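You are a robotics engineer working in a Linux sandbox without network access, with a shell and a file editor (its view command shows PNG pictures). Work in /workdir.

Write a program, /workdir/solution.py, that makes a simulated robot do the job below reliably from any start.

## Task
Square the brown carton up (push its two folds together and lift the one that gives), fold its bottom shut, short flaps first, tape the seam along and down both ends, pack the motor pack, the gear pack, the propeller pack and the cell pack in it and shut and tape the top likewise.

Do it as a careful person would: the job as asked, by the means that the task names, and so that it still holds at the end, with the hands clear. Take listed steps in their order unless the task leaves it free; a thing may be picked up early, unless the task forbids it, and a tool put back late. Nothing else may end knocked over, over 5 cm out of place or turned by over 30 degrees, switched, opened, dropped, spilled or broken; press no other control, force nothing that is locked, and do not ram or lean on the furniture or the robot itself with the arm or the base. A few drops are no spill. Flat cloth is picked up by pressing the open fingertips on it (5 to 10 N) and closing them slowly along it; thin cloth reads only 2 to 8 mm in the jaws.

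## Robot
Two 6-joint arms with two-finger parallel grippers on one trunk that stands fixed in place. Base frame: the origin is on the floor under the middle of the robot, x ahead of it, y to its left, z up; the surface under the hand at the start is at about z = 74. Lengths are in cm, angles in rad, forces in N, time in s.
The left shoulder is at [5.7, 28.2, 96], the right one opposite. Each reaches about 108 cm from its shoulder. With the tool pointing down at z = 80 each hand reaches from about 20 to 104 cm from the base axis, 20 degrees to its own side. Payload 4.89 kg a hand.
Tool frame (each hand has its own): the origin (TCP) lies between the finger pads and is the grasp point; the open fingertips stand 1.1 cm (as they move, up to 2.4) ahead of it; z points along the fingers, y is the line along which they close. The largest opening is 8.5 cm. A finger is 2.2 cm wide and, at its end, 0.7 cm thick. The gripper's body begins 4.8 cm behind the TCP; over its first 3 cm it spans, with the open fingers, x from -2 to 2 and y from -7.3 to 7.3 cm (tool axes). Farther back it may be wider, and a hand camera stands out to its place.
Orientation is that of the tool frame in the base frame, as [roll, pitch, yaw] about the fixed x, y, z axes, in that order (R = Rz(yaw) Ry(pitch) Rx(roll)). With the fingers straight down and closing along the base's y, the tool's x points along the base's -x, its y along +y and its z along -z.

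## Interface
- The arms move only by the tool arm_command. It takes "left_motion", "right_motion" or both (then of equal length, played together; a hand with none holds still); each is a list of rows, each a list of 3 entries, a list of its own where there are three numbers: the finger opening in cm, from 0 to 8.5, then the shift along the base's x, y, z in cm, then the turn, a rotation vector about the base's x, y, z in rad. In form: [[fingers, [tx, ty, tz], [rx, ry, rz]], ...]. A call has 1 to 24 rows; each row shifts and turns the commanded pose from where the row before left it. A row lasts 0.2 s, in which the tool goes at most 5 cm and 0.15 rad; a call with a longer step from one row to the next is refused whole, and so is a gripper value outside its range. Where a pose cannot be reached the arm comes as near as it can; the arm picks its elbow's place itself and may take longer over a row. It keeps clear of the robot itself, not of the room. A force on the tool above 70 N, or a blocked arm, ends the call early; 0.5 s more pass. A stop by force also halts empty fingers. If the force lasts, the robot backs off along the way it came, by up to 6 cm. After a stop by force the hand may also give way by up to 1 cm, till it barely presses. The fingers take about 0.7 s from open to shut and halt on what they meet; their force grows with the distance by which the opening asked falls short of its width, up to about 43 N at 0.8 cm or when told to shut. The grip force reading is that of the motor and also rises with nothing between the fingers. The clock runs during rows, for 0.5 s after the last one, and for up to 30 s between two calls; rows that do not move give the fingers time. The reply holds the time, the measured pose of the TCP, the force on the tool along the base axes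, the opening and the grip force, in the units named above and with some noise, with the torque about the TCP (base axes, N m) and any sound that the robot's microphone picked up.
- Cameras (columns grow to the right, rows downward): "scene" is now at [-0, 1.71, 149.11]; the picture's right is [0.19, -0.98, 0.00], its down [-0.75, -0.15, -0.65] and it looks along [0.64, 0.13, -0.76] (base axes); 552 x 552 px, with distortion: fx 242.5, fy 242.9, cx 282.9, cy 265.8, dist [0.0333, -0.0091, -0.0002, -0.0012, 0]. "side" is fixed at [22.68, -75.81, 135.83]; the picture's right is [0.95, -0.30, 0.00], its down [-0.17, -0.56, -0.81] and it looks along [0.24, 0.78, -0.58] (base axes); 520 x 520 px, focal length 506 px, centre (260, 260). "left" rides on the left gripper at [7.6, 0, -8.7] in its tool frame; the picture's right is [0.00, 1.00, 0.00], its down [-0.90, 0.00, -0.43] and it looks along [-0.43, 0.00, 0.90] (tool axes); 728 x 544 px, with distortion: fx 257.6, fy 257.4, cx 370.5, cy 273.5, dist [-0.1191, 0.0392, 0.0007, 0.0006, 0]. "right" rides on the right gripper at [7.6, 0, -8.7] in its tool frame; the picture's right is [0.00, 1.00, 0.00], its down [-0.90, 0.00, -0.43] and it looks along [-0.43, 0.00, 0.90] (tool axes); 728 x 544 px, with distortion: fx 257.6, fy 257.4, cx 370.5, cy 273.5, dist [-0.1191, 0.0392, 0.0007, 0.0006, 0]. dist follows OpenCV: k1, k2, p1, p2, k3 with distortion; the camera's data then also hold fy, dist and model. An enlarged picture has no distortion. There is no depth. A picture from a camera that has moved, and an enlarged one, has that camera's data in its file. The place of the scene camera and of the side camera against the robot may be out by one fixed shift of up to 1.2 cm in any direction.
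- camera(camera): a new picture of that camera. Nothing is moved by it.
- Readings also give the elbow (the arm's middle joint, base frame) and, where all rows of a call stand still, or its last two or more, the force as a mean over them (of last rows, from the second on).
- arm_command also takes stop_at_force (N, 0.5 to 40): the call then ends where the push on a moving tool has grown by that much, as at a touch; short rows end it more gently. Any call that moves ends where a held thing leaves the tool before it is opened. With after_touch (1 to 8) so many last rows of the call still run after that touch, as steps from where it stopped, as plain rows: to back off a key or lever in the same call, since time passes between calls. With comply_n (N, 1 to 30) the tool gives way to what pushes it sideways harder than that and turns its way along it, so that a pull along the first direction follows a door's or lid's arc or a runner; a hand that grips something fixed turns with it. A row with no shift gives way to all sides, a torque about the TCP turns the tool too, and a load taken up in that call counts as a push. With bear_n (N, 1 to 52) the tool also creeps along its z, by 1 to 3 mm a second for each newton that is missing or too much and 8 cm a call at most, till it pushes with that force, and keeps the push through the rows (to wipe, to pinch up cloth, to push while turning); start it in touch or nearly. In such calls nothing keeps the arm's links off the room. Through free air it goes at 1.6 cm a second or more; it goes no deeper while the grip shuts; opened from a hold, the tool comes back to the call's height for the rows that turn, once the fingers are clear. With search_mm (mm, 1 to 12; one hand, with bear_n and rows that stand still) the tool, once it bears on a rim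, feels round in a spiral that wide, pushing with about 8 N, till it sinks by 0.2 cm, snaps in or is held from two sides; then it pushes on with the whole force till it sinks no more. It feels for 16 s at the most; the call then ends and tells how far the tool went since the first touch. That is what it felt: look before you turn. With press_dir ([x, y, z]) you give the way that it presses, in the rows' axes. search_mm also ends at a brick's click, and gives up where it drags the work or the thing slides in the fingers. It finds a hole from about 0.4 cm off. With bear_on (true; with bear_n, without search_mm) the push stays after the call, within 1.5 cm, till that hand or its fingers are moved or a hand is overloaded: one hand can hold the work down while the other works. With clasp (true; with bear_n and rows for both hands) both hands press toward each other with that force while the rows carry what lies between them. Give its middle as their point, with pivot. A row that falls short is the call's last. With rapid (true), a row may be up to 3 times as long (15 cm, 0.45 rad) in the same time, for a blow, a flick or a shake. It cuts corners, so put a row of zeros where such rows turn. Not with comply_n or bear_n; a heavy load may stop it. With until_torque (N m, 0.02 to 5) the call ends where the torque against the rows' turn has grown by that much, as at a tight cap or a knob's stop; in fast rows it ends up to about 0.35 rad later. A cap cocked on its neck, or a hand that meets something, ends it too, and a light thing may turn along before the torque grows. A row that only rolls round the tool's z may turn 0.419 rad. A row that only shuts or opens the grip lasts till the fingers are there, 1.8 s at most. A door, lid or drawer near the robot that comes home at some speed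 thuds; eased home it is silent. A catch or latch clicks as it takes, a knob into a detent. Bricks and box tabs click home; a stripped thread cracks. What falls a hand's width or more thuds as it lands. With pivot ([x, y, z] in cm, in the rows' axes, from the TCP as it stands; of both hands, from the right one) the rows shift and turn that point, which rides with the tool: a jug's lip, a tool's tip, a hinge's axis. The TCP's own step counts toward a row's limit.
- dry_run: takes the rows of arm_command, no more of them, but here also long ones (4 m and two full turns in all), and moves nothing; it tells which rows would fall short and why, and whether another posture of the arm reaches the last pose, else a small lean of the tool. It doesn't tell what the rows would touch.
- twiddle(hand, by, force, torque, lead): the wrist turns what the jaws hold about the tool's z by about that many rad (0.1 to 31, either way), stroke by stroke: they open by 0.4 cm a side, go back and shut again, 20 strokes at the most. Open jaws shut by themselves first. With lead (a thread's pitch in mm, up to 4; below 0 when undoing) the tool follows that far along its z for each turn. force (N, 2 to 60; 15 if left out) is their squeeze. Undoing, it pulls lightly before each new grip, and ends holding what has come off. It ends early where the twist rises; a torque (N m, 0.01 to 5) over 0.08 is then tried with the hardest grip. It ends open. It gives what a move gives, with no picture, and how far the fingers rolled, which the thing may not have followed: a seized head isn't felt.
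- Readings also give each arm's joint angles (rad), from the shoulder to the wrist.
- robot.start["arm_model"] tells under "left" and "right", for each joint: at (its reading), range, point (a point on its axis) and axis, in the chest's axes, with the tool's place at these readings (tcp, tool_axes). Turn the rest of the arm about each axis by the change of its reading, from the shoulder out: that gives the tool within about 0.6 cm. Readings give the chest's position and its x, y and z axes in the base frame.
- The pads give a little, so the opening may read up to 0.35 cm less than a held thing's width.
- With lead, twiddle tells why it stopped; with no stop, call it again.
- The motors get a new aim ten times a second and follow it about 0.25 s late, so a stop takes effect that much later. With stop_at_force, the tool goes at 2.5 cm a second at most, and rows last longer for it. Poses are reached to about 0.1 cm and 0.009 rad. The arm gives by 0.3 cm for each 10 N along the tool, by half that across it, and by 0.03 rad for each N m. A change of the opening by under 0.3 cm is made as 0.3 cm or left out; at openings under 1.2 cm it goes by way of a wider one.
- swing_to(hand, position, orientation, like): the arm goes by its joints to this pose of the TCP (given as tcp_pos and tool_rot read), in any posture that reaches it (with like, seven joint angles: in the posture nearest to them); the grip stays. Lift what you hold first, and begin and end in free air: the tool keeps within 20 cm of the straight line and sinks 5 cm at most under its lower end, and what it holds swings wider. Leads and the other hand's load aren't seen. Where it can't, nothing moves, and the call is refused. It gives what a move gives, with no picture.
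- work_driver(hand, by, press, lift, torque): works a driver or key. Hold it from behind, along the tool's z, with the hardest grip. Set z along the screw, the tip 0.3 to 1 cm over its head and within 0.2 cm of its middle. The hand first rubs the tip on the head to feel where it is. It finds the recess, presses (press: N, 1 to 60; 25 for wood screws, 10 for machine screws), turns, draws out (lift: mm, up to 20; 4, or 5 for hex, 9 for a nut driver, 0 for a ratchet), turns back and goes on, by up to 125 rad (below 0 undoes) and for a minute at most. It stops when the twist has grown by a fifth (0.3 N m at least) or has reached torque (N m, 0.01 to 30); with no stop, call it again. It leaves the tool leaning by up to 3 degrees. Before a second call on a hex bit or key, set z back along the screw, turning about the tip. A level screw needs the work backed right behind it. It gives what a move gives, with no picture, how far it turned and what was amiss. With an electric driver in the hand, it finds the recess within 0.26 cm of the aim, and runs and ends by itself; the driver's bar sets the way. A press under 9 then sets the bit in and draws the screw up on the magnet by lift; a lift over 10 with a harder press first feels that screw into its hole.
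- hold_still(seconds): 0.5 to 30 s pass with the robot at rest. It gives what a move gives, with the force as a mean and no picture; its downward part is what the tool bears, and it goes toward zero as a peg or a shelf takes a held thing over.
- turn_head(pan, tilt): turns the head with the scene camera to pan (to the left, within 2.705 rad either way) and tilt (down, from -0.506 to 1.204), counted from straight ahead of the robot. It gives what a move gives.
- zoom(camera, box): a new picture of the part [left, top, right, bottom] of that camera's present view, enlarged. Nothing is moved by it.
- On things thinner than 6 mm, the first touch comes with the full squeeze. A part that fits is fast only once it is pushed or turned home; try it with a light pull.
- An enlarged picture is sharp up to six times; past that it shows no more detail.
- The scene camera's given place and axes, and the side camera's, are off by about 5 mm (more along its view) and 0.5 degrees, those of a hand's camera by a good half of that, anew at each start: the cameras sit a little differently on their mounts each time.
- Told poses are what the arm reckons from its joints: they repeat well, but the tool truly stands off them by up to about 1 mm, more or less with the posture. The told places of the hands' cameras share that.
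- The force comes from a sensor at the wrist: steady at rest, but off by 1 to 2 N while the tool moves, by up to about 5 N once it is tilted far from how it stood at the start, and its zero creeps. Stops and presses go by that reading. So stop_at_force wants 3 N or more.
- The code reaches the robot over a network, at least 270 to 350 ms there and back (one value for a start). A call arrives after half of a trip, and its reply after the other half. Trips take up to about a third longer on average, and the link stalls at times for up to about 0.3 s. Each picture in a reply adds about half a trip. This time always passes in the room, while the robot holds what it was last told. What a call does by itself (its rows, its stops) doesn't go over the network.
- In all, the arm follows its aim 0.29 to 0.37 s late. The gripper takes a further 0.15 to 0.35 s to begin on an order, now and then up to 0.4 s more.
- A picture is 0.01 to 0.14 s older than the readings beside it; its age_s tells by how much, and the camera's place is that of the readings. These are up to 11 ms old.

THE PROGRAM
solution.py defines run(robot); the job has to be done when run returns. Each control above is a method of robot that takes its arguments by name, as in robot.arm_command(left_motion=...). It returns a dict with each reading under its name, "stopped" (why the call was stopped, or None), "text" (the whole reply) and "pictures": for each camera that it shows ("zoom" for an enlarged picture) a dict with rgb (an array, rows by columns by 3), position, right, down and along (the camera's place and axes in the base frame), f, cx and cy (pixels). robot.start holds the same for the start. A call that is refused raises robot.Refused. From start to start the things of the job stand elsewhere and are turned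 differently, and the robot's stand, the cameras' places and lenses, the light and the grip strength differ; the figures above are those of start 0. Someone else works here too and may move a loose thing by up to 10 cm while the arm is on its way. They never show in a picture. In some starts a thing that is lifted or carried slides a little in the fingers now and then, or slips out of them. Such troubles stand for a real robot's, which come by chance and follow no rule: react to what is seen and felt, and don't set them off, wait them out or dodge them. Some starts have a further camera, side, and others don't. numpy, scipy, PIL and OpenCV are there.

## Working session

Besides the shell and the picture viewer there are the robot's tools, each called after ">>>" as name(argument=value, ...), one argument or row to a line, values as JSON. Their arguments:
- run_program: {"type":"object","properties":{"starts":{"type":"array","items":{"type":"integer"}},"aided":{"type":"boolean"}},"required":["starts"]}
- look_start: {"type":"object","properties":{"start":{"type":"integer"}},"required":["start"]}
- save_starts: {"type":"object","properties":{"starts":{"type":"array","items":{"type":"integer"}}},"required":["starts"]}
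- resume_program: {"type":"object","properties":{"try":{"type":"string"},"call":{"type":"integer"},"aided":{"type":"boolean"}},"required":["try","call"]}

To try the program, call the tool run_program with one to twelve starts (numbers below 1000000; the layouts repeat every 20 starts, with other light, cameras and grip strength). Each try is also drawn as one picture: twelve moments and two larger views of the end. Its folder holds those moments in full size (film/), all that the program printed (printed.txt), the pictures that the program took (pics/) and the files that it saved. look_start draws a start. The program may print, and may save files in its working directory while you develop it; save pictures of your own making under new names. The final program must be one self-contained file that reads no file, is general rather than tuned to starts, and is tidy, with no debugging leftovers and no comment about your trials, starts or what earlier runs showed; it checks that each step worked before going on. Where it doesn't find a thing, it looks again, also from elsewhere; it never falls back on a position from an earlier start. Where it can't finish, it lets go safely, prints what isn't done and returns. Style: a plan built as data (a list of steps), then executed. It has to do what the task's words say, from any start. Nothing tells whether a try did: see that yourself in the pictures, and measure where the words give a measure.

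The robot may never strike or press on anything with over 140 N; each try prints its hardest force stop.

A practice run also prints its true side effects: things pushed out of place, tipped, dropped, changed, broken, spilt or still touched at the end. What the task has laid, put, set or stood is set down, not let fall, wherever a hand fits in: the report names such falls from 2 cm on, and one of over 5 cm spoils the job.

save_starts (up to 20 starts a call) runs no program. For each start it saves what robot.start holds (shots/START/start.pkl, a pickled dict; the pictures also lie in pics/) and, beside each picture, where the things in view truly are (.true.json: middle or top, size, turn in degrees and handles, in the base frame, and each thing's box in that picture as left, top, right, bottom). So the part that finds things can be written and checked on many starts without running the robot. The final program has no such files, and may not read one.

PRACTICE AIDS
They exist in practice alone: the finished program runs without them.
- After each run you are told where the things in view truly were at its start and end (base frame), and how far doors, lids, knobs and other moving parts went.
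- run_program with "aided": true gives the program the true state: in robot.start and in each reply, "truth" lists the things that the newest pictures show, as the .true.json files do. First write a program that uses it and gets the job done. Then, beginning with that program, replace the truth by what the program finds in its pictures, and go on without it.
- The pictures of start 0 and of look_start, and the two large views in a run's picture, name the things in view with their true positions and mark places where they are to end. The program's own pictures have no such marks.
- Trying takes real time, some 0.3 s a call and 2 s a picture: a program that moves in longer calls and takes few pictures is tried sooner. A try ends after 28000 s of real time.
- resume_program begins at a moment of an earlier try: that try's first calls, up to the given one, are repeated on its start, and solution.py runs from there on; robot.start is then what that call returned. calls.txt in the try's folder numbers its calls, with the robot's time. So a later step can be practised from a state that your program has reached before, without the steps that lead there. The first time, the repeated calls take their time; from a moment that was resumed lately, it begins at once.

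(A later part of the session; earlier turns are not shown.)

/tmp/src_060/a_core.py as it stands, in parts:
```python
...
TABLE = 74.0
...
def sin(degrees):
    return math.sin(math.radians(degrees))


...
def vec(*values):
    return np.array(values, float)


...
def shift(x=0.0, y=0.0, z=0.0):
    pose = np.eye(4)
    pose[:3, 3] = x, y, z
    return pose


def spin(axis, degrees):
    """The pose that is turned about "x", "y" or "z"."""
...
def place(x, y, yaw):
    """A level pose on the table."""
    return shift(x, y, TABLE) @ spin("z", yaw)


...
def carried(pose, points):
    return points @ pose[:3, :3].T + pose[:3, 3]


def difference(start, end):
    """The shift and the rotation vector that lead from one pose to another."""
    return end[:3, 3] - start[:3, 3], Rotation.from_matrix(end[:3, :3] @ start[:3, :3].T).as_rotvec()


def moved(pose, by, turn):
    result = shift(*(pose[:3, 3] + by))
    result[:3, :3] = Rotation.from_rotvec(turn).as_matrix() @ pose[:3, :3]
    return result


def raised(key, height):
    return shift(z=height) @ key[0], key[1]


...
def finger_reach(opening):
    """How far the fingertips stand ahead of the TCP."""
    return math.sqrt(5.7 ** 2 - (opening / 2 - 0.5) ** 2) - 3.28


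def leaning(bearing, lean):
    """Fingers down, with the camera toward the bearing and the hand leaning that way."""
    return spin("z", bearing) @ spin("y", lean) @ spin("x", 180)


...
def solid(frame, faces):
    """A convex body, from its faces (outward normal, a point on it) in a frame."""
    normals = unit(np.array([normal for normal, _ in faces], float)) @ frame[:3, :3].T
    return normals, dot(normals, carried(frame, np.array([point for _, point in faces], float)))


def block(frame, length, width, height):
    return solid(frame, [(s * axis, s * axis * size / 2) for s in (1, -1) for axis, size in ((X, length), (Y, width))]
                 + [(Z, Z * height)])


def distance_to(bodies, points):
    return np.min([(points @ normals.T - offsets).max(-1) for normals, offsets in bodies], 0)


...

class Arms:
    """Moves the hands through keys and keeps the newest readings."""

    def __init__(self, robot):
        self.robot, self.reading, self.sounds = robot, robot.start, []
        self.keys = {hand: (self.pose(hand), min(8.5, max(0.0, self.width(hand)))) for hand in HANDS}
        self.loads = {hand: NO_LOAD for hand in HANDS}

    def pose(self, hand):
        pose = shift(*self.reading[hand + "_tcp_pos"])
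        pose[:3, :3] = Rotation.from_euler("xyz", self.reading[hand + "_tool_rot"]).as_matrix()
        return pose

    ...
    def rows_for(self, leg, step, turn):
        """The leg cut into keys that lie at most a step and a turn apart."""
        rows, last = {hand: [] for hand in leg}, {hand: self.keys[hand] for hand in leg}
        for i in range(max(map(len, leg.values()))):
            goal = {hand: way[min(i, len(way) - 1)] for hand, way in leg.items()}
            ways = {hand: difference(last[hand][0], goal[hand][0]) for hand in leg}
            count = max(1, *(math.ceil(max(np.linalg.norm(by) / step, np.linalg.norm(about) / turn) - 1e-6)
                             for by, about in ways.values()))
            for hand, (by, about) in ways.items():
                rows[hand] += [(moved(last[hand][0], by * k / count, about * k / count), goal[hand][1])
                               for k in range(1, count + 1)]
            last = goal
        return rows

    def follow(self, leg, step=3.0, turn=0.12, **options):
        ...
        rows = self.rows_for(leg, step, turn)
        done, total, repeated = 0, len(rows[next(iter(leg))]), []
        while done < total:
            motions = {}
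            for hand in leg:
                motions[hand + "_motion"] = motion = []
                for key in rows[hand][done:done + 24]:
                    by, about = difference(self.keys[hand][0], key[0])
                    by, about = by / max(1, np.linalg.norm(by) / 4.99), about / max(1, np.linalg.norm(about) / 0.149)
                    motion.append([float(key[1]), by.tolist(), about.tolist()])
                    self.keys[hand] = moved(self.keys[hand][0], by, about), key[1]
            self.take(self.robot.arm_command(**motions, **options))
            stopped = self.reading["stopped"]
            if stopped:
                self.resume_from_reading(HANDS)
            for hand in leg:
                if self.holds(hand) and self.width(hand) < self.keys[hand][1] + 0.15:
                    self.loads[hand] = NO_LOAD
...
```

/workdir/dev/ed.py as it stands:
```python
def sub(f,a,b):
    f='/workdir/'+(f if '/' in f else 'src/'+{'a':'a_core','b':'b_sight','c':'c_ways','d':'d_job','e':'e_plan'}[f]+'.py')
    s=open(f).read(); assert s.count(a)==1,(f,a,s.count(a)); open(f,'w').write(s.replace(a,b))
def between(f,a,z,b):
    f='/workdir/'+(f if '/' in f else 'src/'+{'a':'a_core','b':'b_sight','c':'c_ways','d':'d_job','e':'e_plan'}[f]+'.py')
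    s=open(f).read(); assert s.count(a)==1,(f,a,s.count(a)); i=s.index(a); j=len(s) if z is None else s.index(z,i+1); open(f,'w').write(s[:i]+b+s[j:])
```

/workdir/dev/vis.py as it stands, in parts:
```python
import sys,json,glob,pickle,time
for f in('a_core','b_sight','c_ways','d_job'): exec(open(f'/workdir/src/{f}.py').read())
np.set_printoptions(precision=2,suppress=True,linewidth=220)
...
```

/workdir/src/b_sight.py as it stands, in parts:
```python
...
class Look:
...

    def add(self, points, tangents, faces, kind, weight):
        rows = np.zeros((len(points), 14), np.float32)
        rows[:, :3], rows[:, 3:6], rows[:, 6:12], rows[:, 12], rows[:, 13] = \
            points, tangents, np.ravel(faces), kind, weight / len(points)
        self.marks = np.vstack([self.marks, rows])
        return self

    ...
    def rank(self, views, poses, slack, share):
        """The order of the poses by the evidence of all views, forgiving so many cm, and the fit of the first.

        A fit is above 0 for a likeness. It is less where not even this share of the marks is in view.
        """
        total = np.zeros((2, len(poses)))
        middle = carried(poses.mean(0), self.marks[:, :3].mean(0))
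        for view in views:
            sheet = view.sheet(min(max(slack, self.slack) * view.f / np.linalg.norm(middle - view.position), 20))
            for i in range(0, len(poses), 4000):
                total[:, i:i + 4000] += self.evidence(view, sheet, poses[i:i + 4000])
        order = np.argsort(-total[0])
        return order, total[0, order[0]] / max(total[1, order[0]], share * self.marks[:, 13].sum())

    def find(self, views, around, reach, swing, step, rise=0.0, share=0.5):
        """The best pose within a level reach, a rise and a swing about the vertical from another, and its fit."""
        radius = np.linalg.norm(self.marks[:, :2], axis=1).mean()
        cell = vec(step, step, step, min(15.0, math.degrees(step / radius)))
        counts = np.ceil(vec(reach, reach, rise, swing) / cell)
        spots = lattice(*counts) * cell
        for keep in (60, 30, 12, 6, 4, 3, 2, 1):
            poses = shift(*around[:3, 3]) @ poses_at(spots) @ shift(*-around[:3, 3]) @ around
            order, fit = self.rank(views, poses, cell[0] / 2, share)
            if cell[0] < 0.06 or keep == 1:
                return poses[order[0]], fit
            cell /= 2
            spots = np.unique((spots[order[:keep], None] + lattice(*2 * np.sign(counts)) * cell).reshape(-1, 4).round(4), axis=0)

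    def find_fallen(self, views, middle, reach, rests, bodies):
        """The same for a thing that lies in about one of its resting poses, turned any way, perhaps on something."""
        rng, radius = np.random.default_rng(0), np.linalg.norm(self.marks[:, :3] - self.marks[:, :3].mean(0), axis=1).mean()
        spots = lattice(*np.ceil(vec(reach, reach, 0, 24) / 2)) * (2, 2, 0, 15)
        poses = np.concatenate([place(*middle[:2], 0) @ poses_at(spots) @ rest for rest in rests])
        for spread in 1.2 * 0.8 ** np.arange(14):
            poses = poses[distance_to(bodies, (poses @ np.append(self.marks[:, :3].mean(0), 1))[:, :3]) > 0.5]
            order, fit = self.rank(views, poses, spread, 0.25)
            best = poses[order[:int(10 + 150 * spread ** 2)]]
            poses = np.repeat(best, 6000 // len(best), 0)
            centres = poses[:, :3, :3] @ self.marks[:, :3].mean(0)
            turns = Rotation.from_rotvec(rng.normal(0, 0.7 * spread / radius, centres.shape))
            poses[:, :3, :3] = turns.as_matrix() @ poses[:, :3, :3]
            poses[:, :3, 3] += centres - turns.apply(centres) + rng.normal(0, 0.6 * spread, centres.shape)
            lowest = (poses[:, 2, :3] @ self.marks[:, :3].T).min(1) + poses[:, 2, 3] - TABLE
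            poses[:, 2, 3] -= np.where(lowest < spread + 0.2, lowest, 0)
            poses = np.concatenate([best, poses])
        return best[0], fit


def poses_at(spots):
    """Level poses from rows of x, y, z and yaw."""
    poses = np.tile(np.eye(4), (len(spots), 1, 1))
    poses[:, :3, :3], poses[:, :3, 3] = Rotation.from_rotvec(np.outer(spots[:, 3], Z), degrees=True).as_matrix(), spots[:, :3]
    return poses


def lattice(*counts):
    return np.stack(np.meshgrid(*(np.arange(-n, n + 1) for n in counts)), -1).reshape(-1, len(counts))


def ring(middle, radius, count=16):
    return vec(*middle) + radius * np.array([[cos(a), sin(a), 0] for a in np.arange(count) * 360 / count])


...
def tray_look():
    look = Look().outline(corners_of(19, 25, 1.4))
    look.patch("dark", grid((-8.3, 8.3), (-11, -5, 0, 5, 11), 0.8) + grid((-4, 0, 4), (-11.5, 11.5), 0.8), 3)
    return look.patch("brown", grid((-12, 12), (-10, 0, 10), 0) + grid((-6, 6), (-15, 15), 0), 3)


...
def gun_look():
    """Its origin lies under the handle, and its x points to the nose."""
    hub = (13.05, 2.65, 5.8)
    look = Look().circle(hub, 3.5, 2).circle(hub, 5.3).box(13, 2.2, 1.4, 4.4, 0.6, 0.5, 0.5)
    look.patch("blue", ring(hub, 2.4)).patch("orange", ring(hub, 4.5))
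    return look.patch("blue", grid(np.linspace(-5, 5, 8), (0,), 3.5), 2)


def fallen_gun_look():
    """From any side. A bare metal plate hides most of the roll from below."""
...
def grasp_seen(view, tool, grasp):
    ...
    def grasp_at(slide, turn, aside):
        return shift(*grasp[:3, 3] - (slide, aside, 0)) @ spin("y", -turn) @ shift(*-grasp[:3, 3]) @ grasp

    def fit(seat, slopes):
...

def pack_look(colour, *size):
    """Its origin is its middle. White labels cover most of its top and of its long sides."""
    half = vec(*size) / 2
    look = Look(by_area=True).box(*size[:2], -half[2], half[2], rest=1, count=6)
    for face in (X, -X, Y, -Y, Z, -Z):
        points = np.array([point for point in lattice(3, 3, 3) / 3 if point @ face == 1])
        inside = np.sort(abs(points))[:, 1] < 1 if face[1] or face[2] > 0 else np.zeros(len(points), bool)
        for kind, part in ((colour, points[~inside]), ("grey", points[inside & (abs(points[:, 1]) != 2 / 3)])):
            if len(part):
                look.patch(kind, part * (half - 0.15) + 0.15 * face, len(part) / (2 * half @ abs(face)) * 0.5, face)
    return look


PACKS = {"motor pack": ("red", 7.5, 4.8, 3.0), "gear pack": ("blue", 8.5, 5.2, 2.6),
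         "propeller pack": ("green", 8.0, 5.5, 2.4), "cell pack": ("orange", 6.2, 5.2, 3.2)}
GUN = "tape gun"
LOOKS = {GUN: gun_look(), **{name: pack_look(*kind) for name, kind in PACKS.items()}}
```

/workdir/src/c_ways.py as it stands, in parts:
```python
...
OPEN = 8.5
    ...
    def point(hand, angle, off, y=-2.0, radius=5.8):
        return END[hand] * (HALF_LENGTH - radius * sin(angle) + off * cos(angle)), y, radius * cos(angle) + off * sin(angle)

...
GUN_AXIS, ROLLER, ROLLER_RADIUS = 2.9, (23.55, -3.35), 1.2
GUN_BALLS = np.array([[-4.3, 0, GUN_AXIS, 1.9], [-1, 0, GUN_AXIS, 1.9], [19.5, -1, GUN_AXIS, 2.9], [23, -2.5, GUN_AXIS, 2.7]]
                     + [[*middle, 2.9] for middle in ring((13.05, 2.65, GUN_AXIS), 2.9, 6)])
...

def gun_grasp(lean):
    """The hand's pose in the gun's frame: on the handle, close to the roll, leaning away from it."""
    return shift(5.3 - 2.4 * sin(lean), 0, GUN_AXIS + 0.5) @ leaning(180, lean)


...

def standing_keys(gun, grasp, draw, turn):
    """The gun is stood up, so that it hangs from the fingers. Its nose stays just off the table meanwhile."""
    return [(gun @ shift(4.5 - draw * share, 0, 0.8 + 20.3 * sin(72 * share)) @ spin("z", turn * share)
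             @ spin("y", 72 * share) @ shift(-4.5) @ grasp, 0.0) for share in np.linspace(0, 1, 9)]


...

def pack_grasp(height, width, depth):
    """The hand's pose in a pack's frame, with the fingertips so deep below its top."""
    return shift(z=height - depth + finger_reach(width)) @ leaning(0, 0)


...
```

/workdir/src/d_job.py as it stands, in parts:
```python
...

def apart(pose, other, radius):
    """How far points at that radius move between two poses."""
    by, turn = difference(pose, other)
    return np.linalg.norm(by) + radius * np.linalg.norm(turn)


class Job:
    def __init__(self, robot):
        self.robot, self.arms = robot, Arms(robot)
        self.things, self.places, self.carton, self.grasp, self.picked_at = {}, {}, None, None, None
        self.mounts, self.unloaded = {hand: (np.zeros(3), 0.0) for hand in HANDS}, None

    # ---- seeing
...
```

```bash
cd /workdir; cat > /tmp/e.py <<'E'
exec(open('/workdir/dev/ed.py').read())
# ---------------- core
between('a','def block(frame, length, width, height):','def distance_to','''def block(frame, length, width, height, depth=100):
    return solid(frame, [(s * axis, s * axis * size / 2) for s in (1, -1) for axis, size in ((X, length), (Y, width))]
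                 + [(Z, Z * height), (-Z, -Z * depth)])


def container(frame, length, width, height, point):
    """Its walls for a point that lies between them, else its whole bulk."""
    if distance_to([block(frame, length, width, 100)], point) > 0:
        return [block(frame, length, width, height)]
    return [solid(frame, [(-s * axis, s * axis * (size / 2 - 0.5)), (Z, Z * height)])
            for s in (1, -1) for axis, size in ((X, length), (Y, width))]


''')
sub('a','''def raised(key, height):''','''def apart(pose, other, radius):
    """How far points at that radius move between two poses."""
    by, turn = difference(pose, other)
    return np.linalg.norm(by) + radius * np.linalg.norm(turn)


def about(point, turn):
    """The same turn, about that point."""
    return shift(*point) @ turn @ shift(*-np.asarray(point))


def raised(key, height):''')
s=open('/workdir/src/a_core.py').read()
i=s.index('class Arms:'); s=s[:i]+s[i:].replace('by, about','by, twist').replace('norm(about)','norm(twist)').replace(', about *',', twist *').replace(', about /',', twist /').replace('about.tolist','twist.tolist'); open('/workdir/src/a_core.py','w').write(s)
# ---------------- sight
sub('b','''        middle = carried(poses.mean(0), self.marks[:, :3].mean(0))
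''','''        middle = carried(poses.mean(0), self.points.mean(0))
''')
sub('b','''    def add(self, points, tangents''','''    @property
    def points(self):
        return self.marks[:, :3]

    def add(self, points, tangents''')
sub('b','''            poses = shift(*around[:3, 3]) @ poses_at(spots) @ shift(*-around[:3, 3]) @ around
''','''            poses = about(around[:3, 3], poses_at(spots)) @ around
''')
between('b','    def find_fallen(','def poses_at','''    def find_fallen(self, views, around, reach, rests, bodies):
        """The same for a thing that lies about as in one of its rests, turned any way, perhaps on something."""
        rng, middle = np.random.default_rng(0), self.points.mean(0)
        radius = np.linalg.norm(self.points - middle, axis=1).mean()
        spots = place(*around[:2], 0) @ poses_at(lattice(*np.ceil(vec(reach, reach, 0, 24) / 2)) * (2, 2, 0, 15))
        poses = np.concatenate([spots @ shift(z=0.2 - ((self.points - middle) @ rest[2, :3]).min()) @ rest @ shift(*-middle)
                                for rest in rests])
        for spread in 1.2 * 0.8 ** np.arange(14):
            free = distance_to(bodies, poses[:, :3, :3] @ middle + poses[:, :3, 3]) > 0.5
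            poses = poses[free] if free.any() else poses
            order, fit = self.rank(views, poses, spread, 0.25)
            best = poses[order[:int(10 + 150 * spread ** 2)]]
            poses = np.repeat(best, 6000 // len(best), 0)
            centres = poses[:, :3, :3] @ middle
            turns = Rotation.from_rotvec(rng.normal(0, 0.7 * spread / radius, centres.shape))
            poses[:, :3, :3] = turns.as_matrix() @ poses[:, :3, :3]
            poses[:, :3, 3] += centres - turns.apply(centres) + rng.normal(0, 0.6 * spread, centres.shape)
            lowest = (poses[:, 2, :3] @ self.points.T).min(1) + poses[:, 2, 3] - TABLE
            poses[:, 2, 3] -= np.where(lowest < spread + 0.2, lowest, 0)
            poses = np.concatenate([best, poses])
        return best[0], fit


''')
sub('b','''        return shift(*grasp[:3, 3] - (slide, aside, 0)) @ spin("y", -turn) @ shift(*-grasp[:3, 3]) @ grasp
''','''        return shift(-slide, -aside) @ about(grasp[:3, 3], spin("y", -turn)) @ grasp
''')
sub('b','def pack_look(colour, *size):','def pack_look(colour, size):')
sub('b','half = vec(*size) / 2','half = size / 2')
between('b','PACKS = {',None,'''GUN = "tape gun"
PACKS = {"motor pack": "red", "gear pack": "blue", "propeller pack": "green", "cell pack": "orange"}
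SIZES = {"motor pack": vec(7.5, 4.8, 3.0), "gear pack": vec(8.5, 5.2, 2.6), "propeller pack": vec(8.0, 5.5, 2.4),
         "cell pack": vec(6.2, 5.2, 3.2), GUN: vec(13, 2.2, 3)}    # of the gun, its handle's
LOOKS = {GUN: gun_look(), "tray": tray_look(), **{name: pack_look(colour, SIZES[name]) for name, colour in PACKS.items()}}
FALLEN_LOOKS = {**LOOKS, GUN: fallen_gun_look()}
PACK_RESTS = [shift(), shift(z=3), spin("x", 180), spin("x", 90), spin("y", 90)]
GUN_RESTS = [shift(), spin("x", 180), spin("y", -20) @ spin("x", -90), spin("y", -7) @ spin("x", 90)]
''')
# ---------------- ways
between('c','def gun_grasp(lean):','def standing_keys','''def gun_grasp(lean, back=0.0, side=0, turn=0):
    """The hand's pose in the gun's frame: on the handle, so far back from the roll, leaning away from it.

    The side is an angle about the handle. The hand's turn about itself is 0, or 180 for the camera toward the roll.
    """
    return (shift(5.3 - 1.8 * sin(lean) - back, 0, GUN_AXIS) @ spin("x", side) @ leaning(180, lean)
            @ spin("z", turn) @ shift(z=-0.6))


''')
between('c','def pack_grasp(',None,'''def gun_laying_keys(rest, grasp):
    """The keys that bring the gun down right side up, by whichever side it is held.

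    Held by its edge, it is let go aslant. Held from below, it turns in the fingers while its nose bears on the table.
    """
    x, y, z = grasp[:3, 2]
    if z > 0.2:
        pads, turn = carried(grasp, 0.6 * Z), 135 - math.degrees(math.asin(x))
        return [(rest @ about((24.4, 0, 0), spin("y", 55 - 55 * share)) @ about(pads, spin("y", turn * share)) @ grasp, 0.0)
                for share in np.linspace(0, 1, 7)]
    aslant = spin("x", -28 * np.sign(round(y, 1)))
    return [(rest @ shift(z=-carried(aslant, FALLEN_LOOKS[GUN].points)[:, 2].min()) @ aslant @ grasp, 0.0)]


def hand_for(name):
    return "right" if name == GUN else "left"


def spans(name, grasp):
    """A thing's size along the hand's x, between its fingers and along them."""
    return SIZES[name] @ abs(grasp[:3, :3])


def openings(name, grasp):
    """The fingers' opening round a thing, and the one that is asked for to hold it."""
    across = spans(name, grasp)[1]
    return (6.0, 0.0) if name == GUN else (min(OPEN, across + 1.6), across - 0.4)


def grasps_of(name, pose):
    """The hand's poses in a thing's frame for taking it by the side that is up."""
    if name == GUN:
        side = 90 * round(math.degrees(math.atan2(-pose[2, 1], pose[2, 2])) / 90)
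        return [gun_grasp(lean, back, side, turn) for lean in (15, 35, 52) for turn in (0, 180)
                for back in ((6.5,) if abs(side) == 180 else (0.5, 4))]
    grasps = []
    for turn in sorted(Rotation.create_group("O"), key=lambda turn: pose[2, :3] @ turn.apply(Z))[:4]:
        attitude = moved(shift(), 0, turn.as_rotvec())
        along, across, height = spans(name, attitude)
        if across < 7.6 and along > min(across, height):
            grasps.append(attitude @ shift(z=min(height - 1, 3) - height / 2 - finger_reach(across)))
    return grasps


def load_of(name, grasp):
    """Balls that cover a thing, in the frame of the hand that holds it."""
    balls = GUN_BALLS if name == GUN else np.array([[x, 0, 0, 2.4] for x in (-2, 2)])
    return np.column_stack([carried(np.linalg.inv(grasp), balls[:, :3]), balls[:, 3]])


def gun_bodies(gun):
    """Its roll, its nose and its handle."""
    roll = [(normal, normal * 5.3) for normal in ring((0, 0, 0), 1, 8)] + [(Z, Z * 5.8), (-Z, -Z * 0.2)]
    return [solid(gun @ shift(13.05, 2.65), roll), block(gun @ shift(21, -1.5), 8, 7, 5.6, 0.2),
            block(gun @ shift(1), 14, 3, 4.5, 0.2)]


def pack_body(name, pose):
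    length, width, height = SIZES[name]
    return block(pose, length, width, height / 2, height / 2)


def leaflet_body(leaflet):
    return solid(leaflet, [((-26.5, 0, 13.4), (0, 0, 0)), ((26.5, 0, 6), (20, 0, 0)), (Y, Y * 21), (-Y, -Y * 21),
                           (Z, Z * 26.5), (-X, (0, 0, 0))])
''')
E
python3 /tmp/e.py; grep -n "about" src/a_core.py; python3 - <<'E'
import numpy as np
for f in('a_core','b_sight','c_ways'): exec(open(f'/workdir/src/{f}.py').read())
np.set_printoptions(precision=2,suppress=True)
print({k:l.points.mean(0) for k,l in FALLEN_LOOKS.items()}, FALLEN_LOOKS[GUN].points.min(0))
for p in (shift(),spin('x',90),spin('y',90)): print([spans('motor pack',g) for g in grasps_of('motor pack',p)])
for side in (0,90,-90,180):
    p=spin('x',-side); g=grasps_of(GUN,p)[4]; k=gun_laying_keys(shift(),g); print(side,(p@g)[:3,2],[(a[0][:3,3],a[0][:3,2]) for a in k[::6]])
E
```

```text
56:    """The pose that is turned about "x", "y" or "z"."""
98:def about(point, turn):
99:    """The same turn, about that point."""
390:        """Lowers or lifts a hand till it bears down with about this force."""
{'tape gun': array([9.56, 0.96, 3.13], dtype=float32), 'tray': array([0.  , 0.  , 0.99], dtype=float32), 'motor pack': array([ 0.  ,  0.  , -0.04], dtype=float32), 'gear pack': array([ 0.  ,  0.  , -0.04], dtype=float32), 'propeller pack': array([-0.  ,  0.  , -0.03], dtype=float32), 'cell pack': array([ 0.  ,  0.  , -0.04], dtype=float32)} [-5.9  -4.55  0.  ]
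[array([4.8, 7.5, 3. ]), array([4.8, 7.5, 3. ]), array([7.5, 4.8, 3. ]), array([7.5, 4.8, 3. ])]
[array([7.5, 3. , 4.8]), array([7.5, 3. , 4.8])]
[array([4.8, 3. , 7.5]), array([4.8, 3. , 7.5])]
0 [ 0.57  0.   -0.82] [(array([ 3.42, -0.  ,  3.39]), array([ 0.57,  0.  , -0.82]))]
90 [ 0.57  0.   -0.82] [(array([3.42, 0.93, 6.08]), array([ 0.57,  0.72, -0.38]))]
-90 [ 0.57  0.   -0.82] [(array([ 3.42, -0.93,  4.82]), array([ 0.57, -0.72, -0.38]))]
180 [ 0.79  0.   -0.62] [(array([10.7 , -0.  , 23.97]), array([ 0.96,  0.  , -0.29])), (array([-3.04, -0.  ,  3.32]), array([ 0.71,  0.  , -0.71]))]
```

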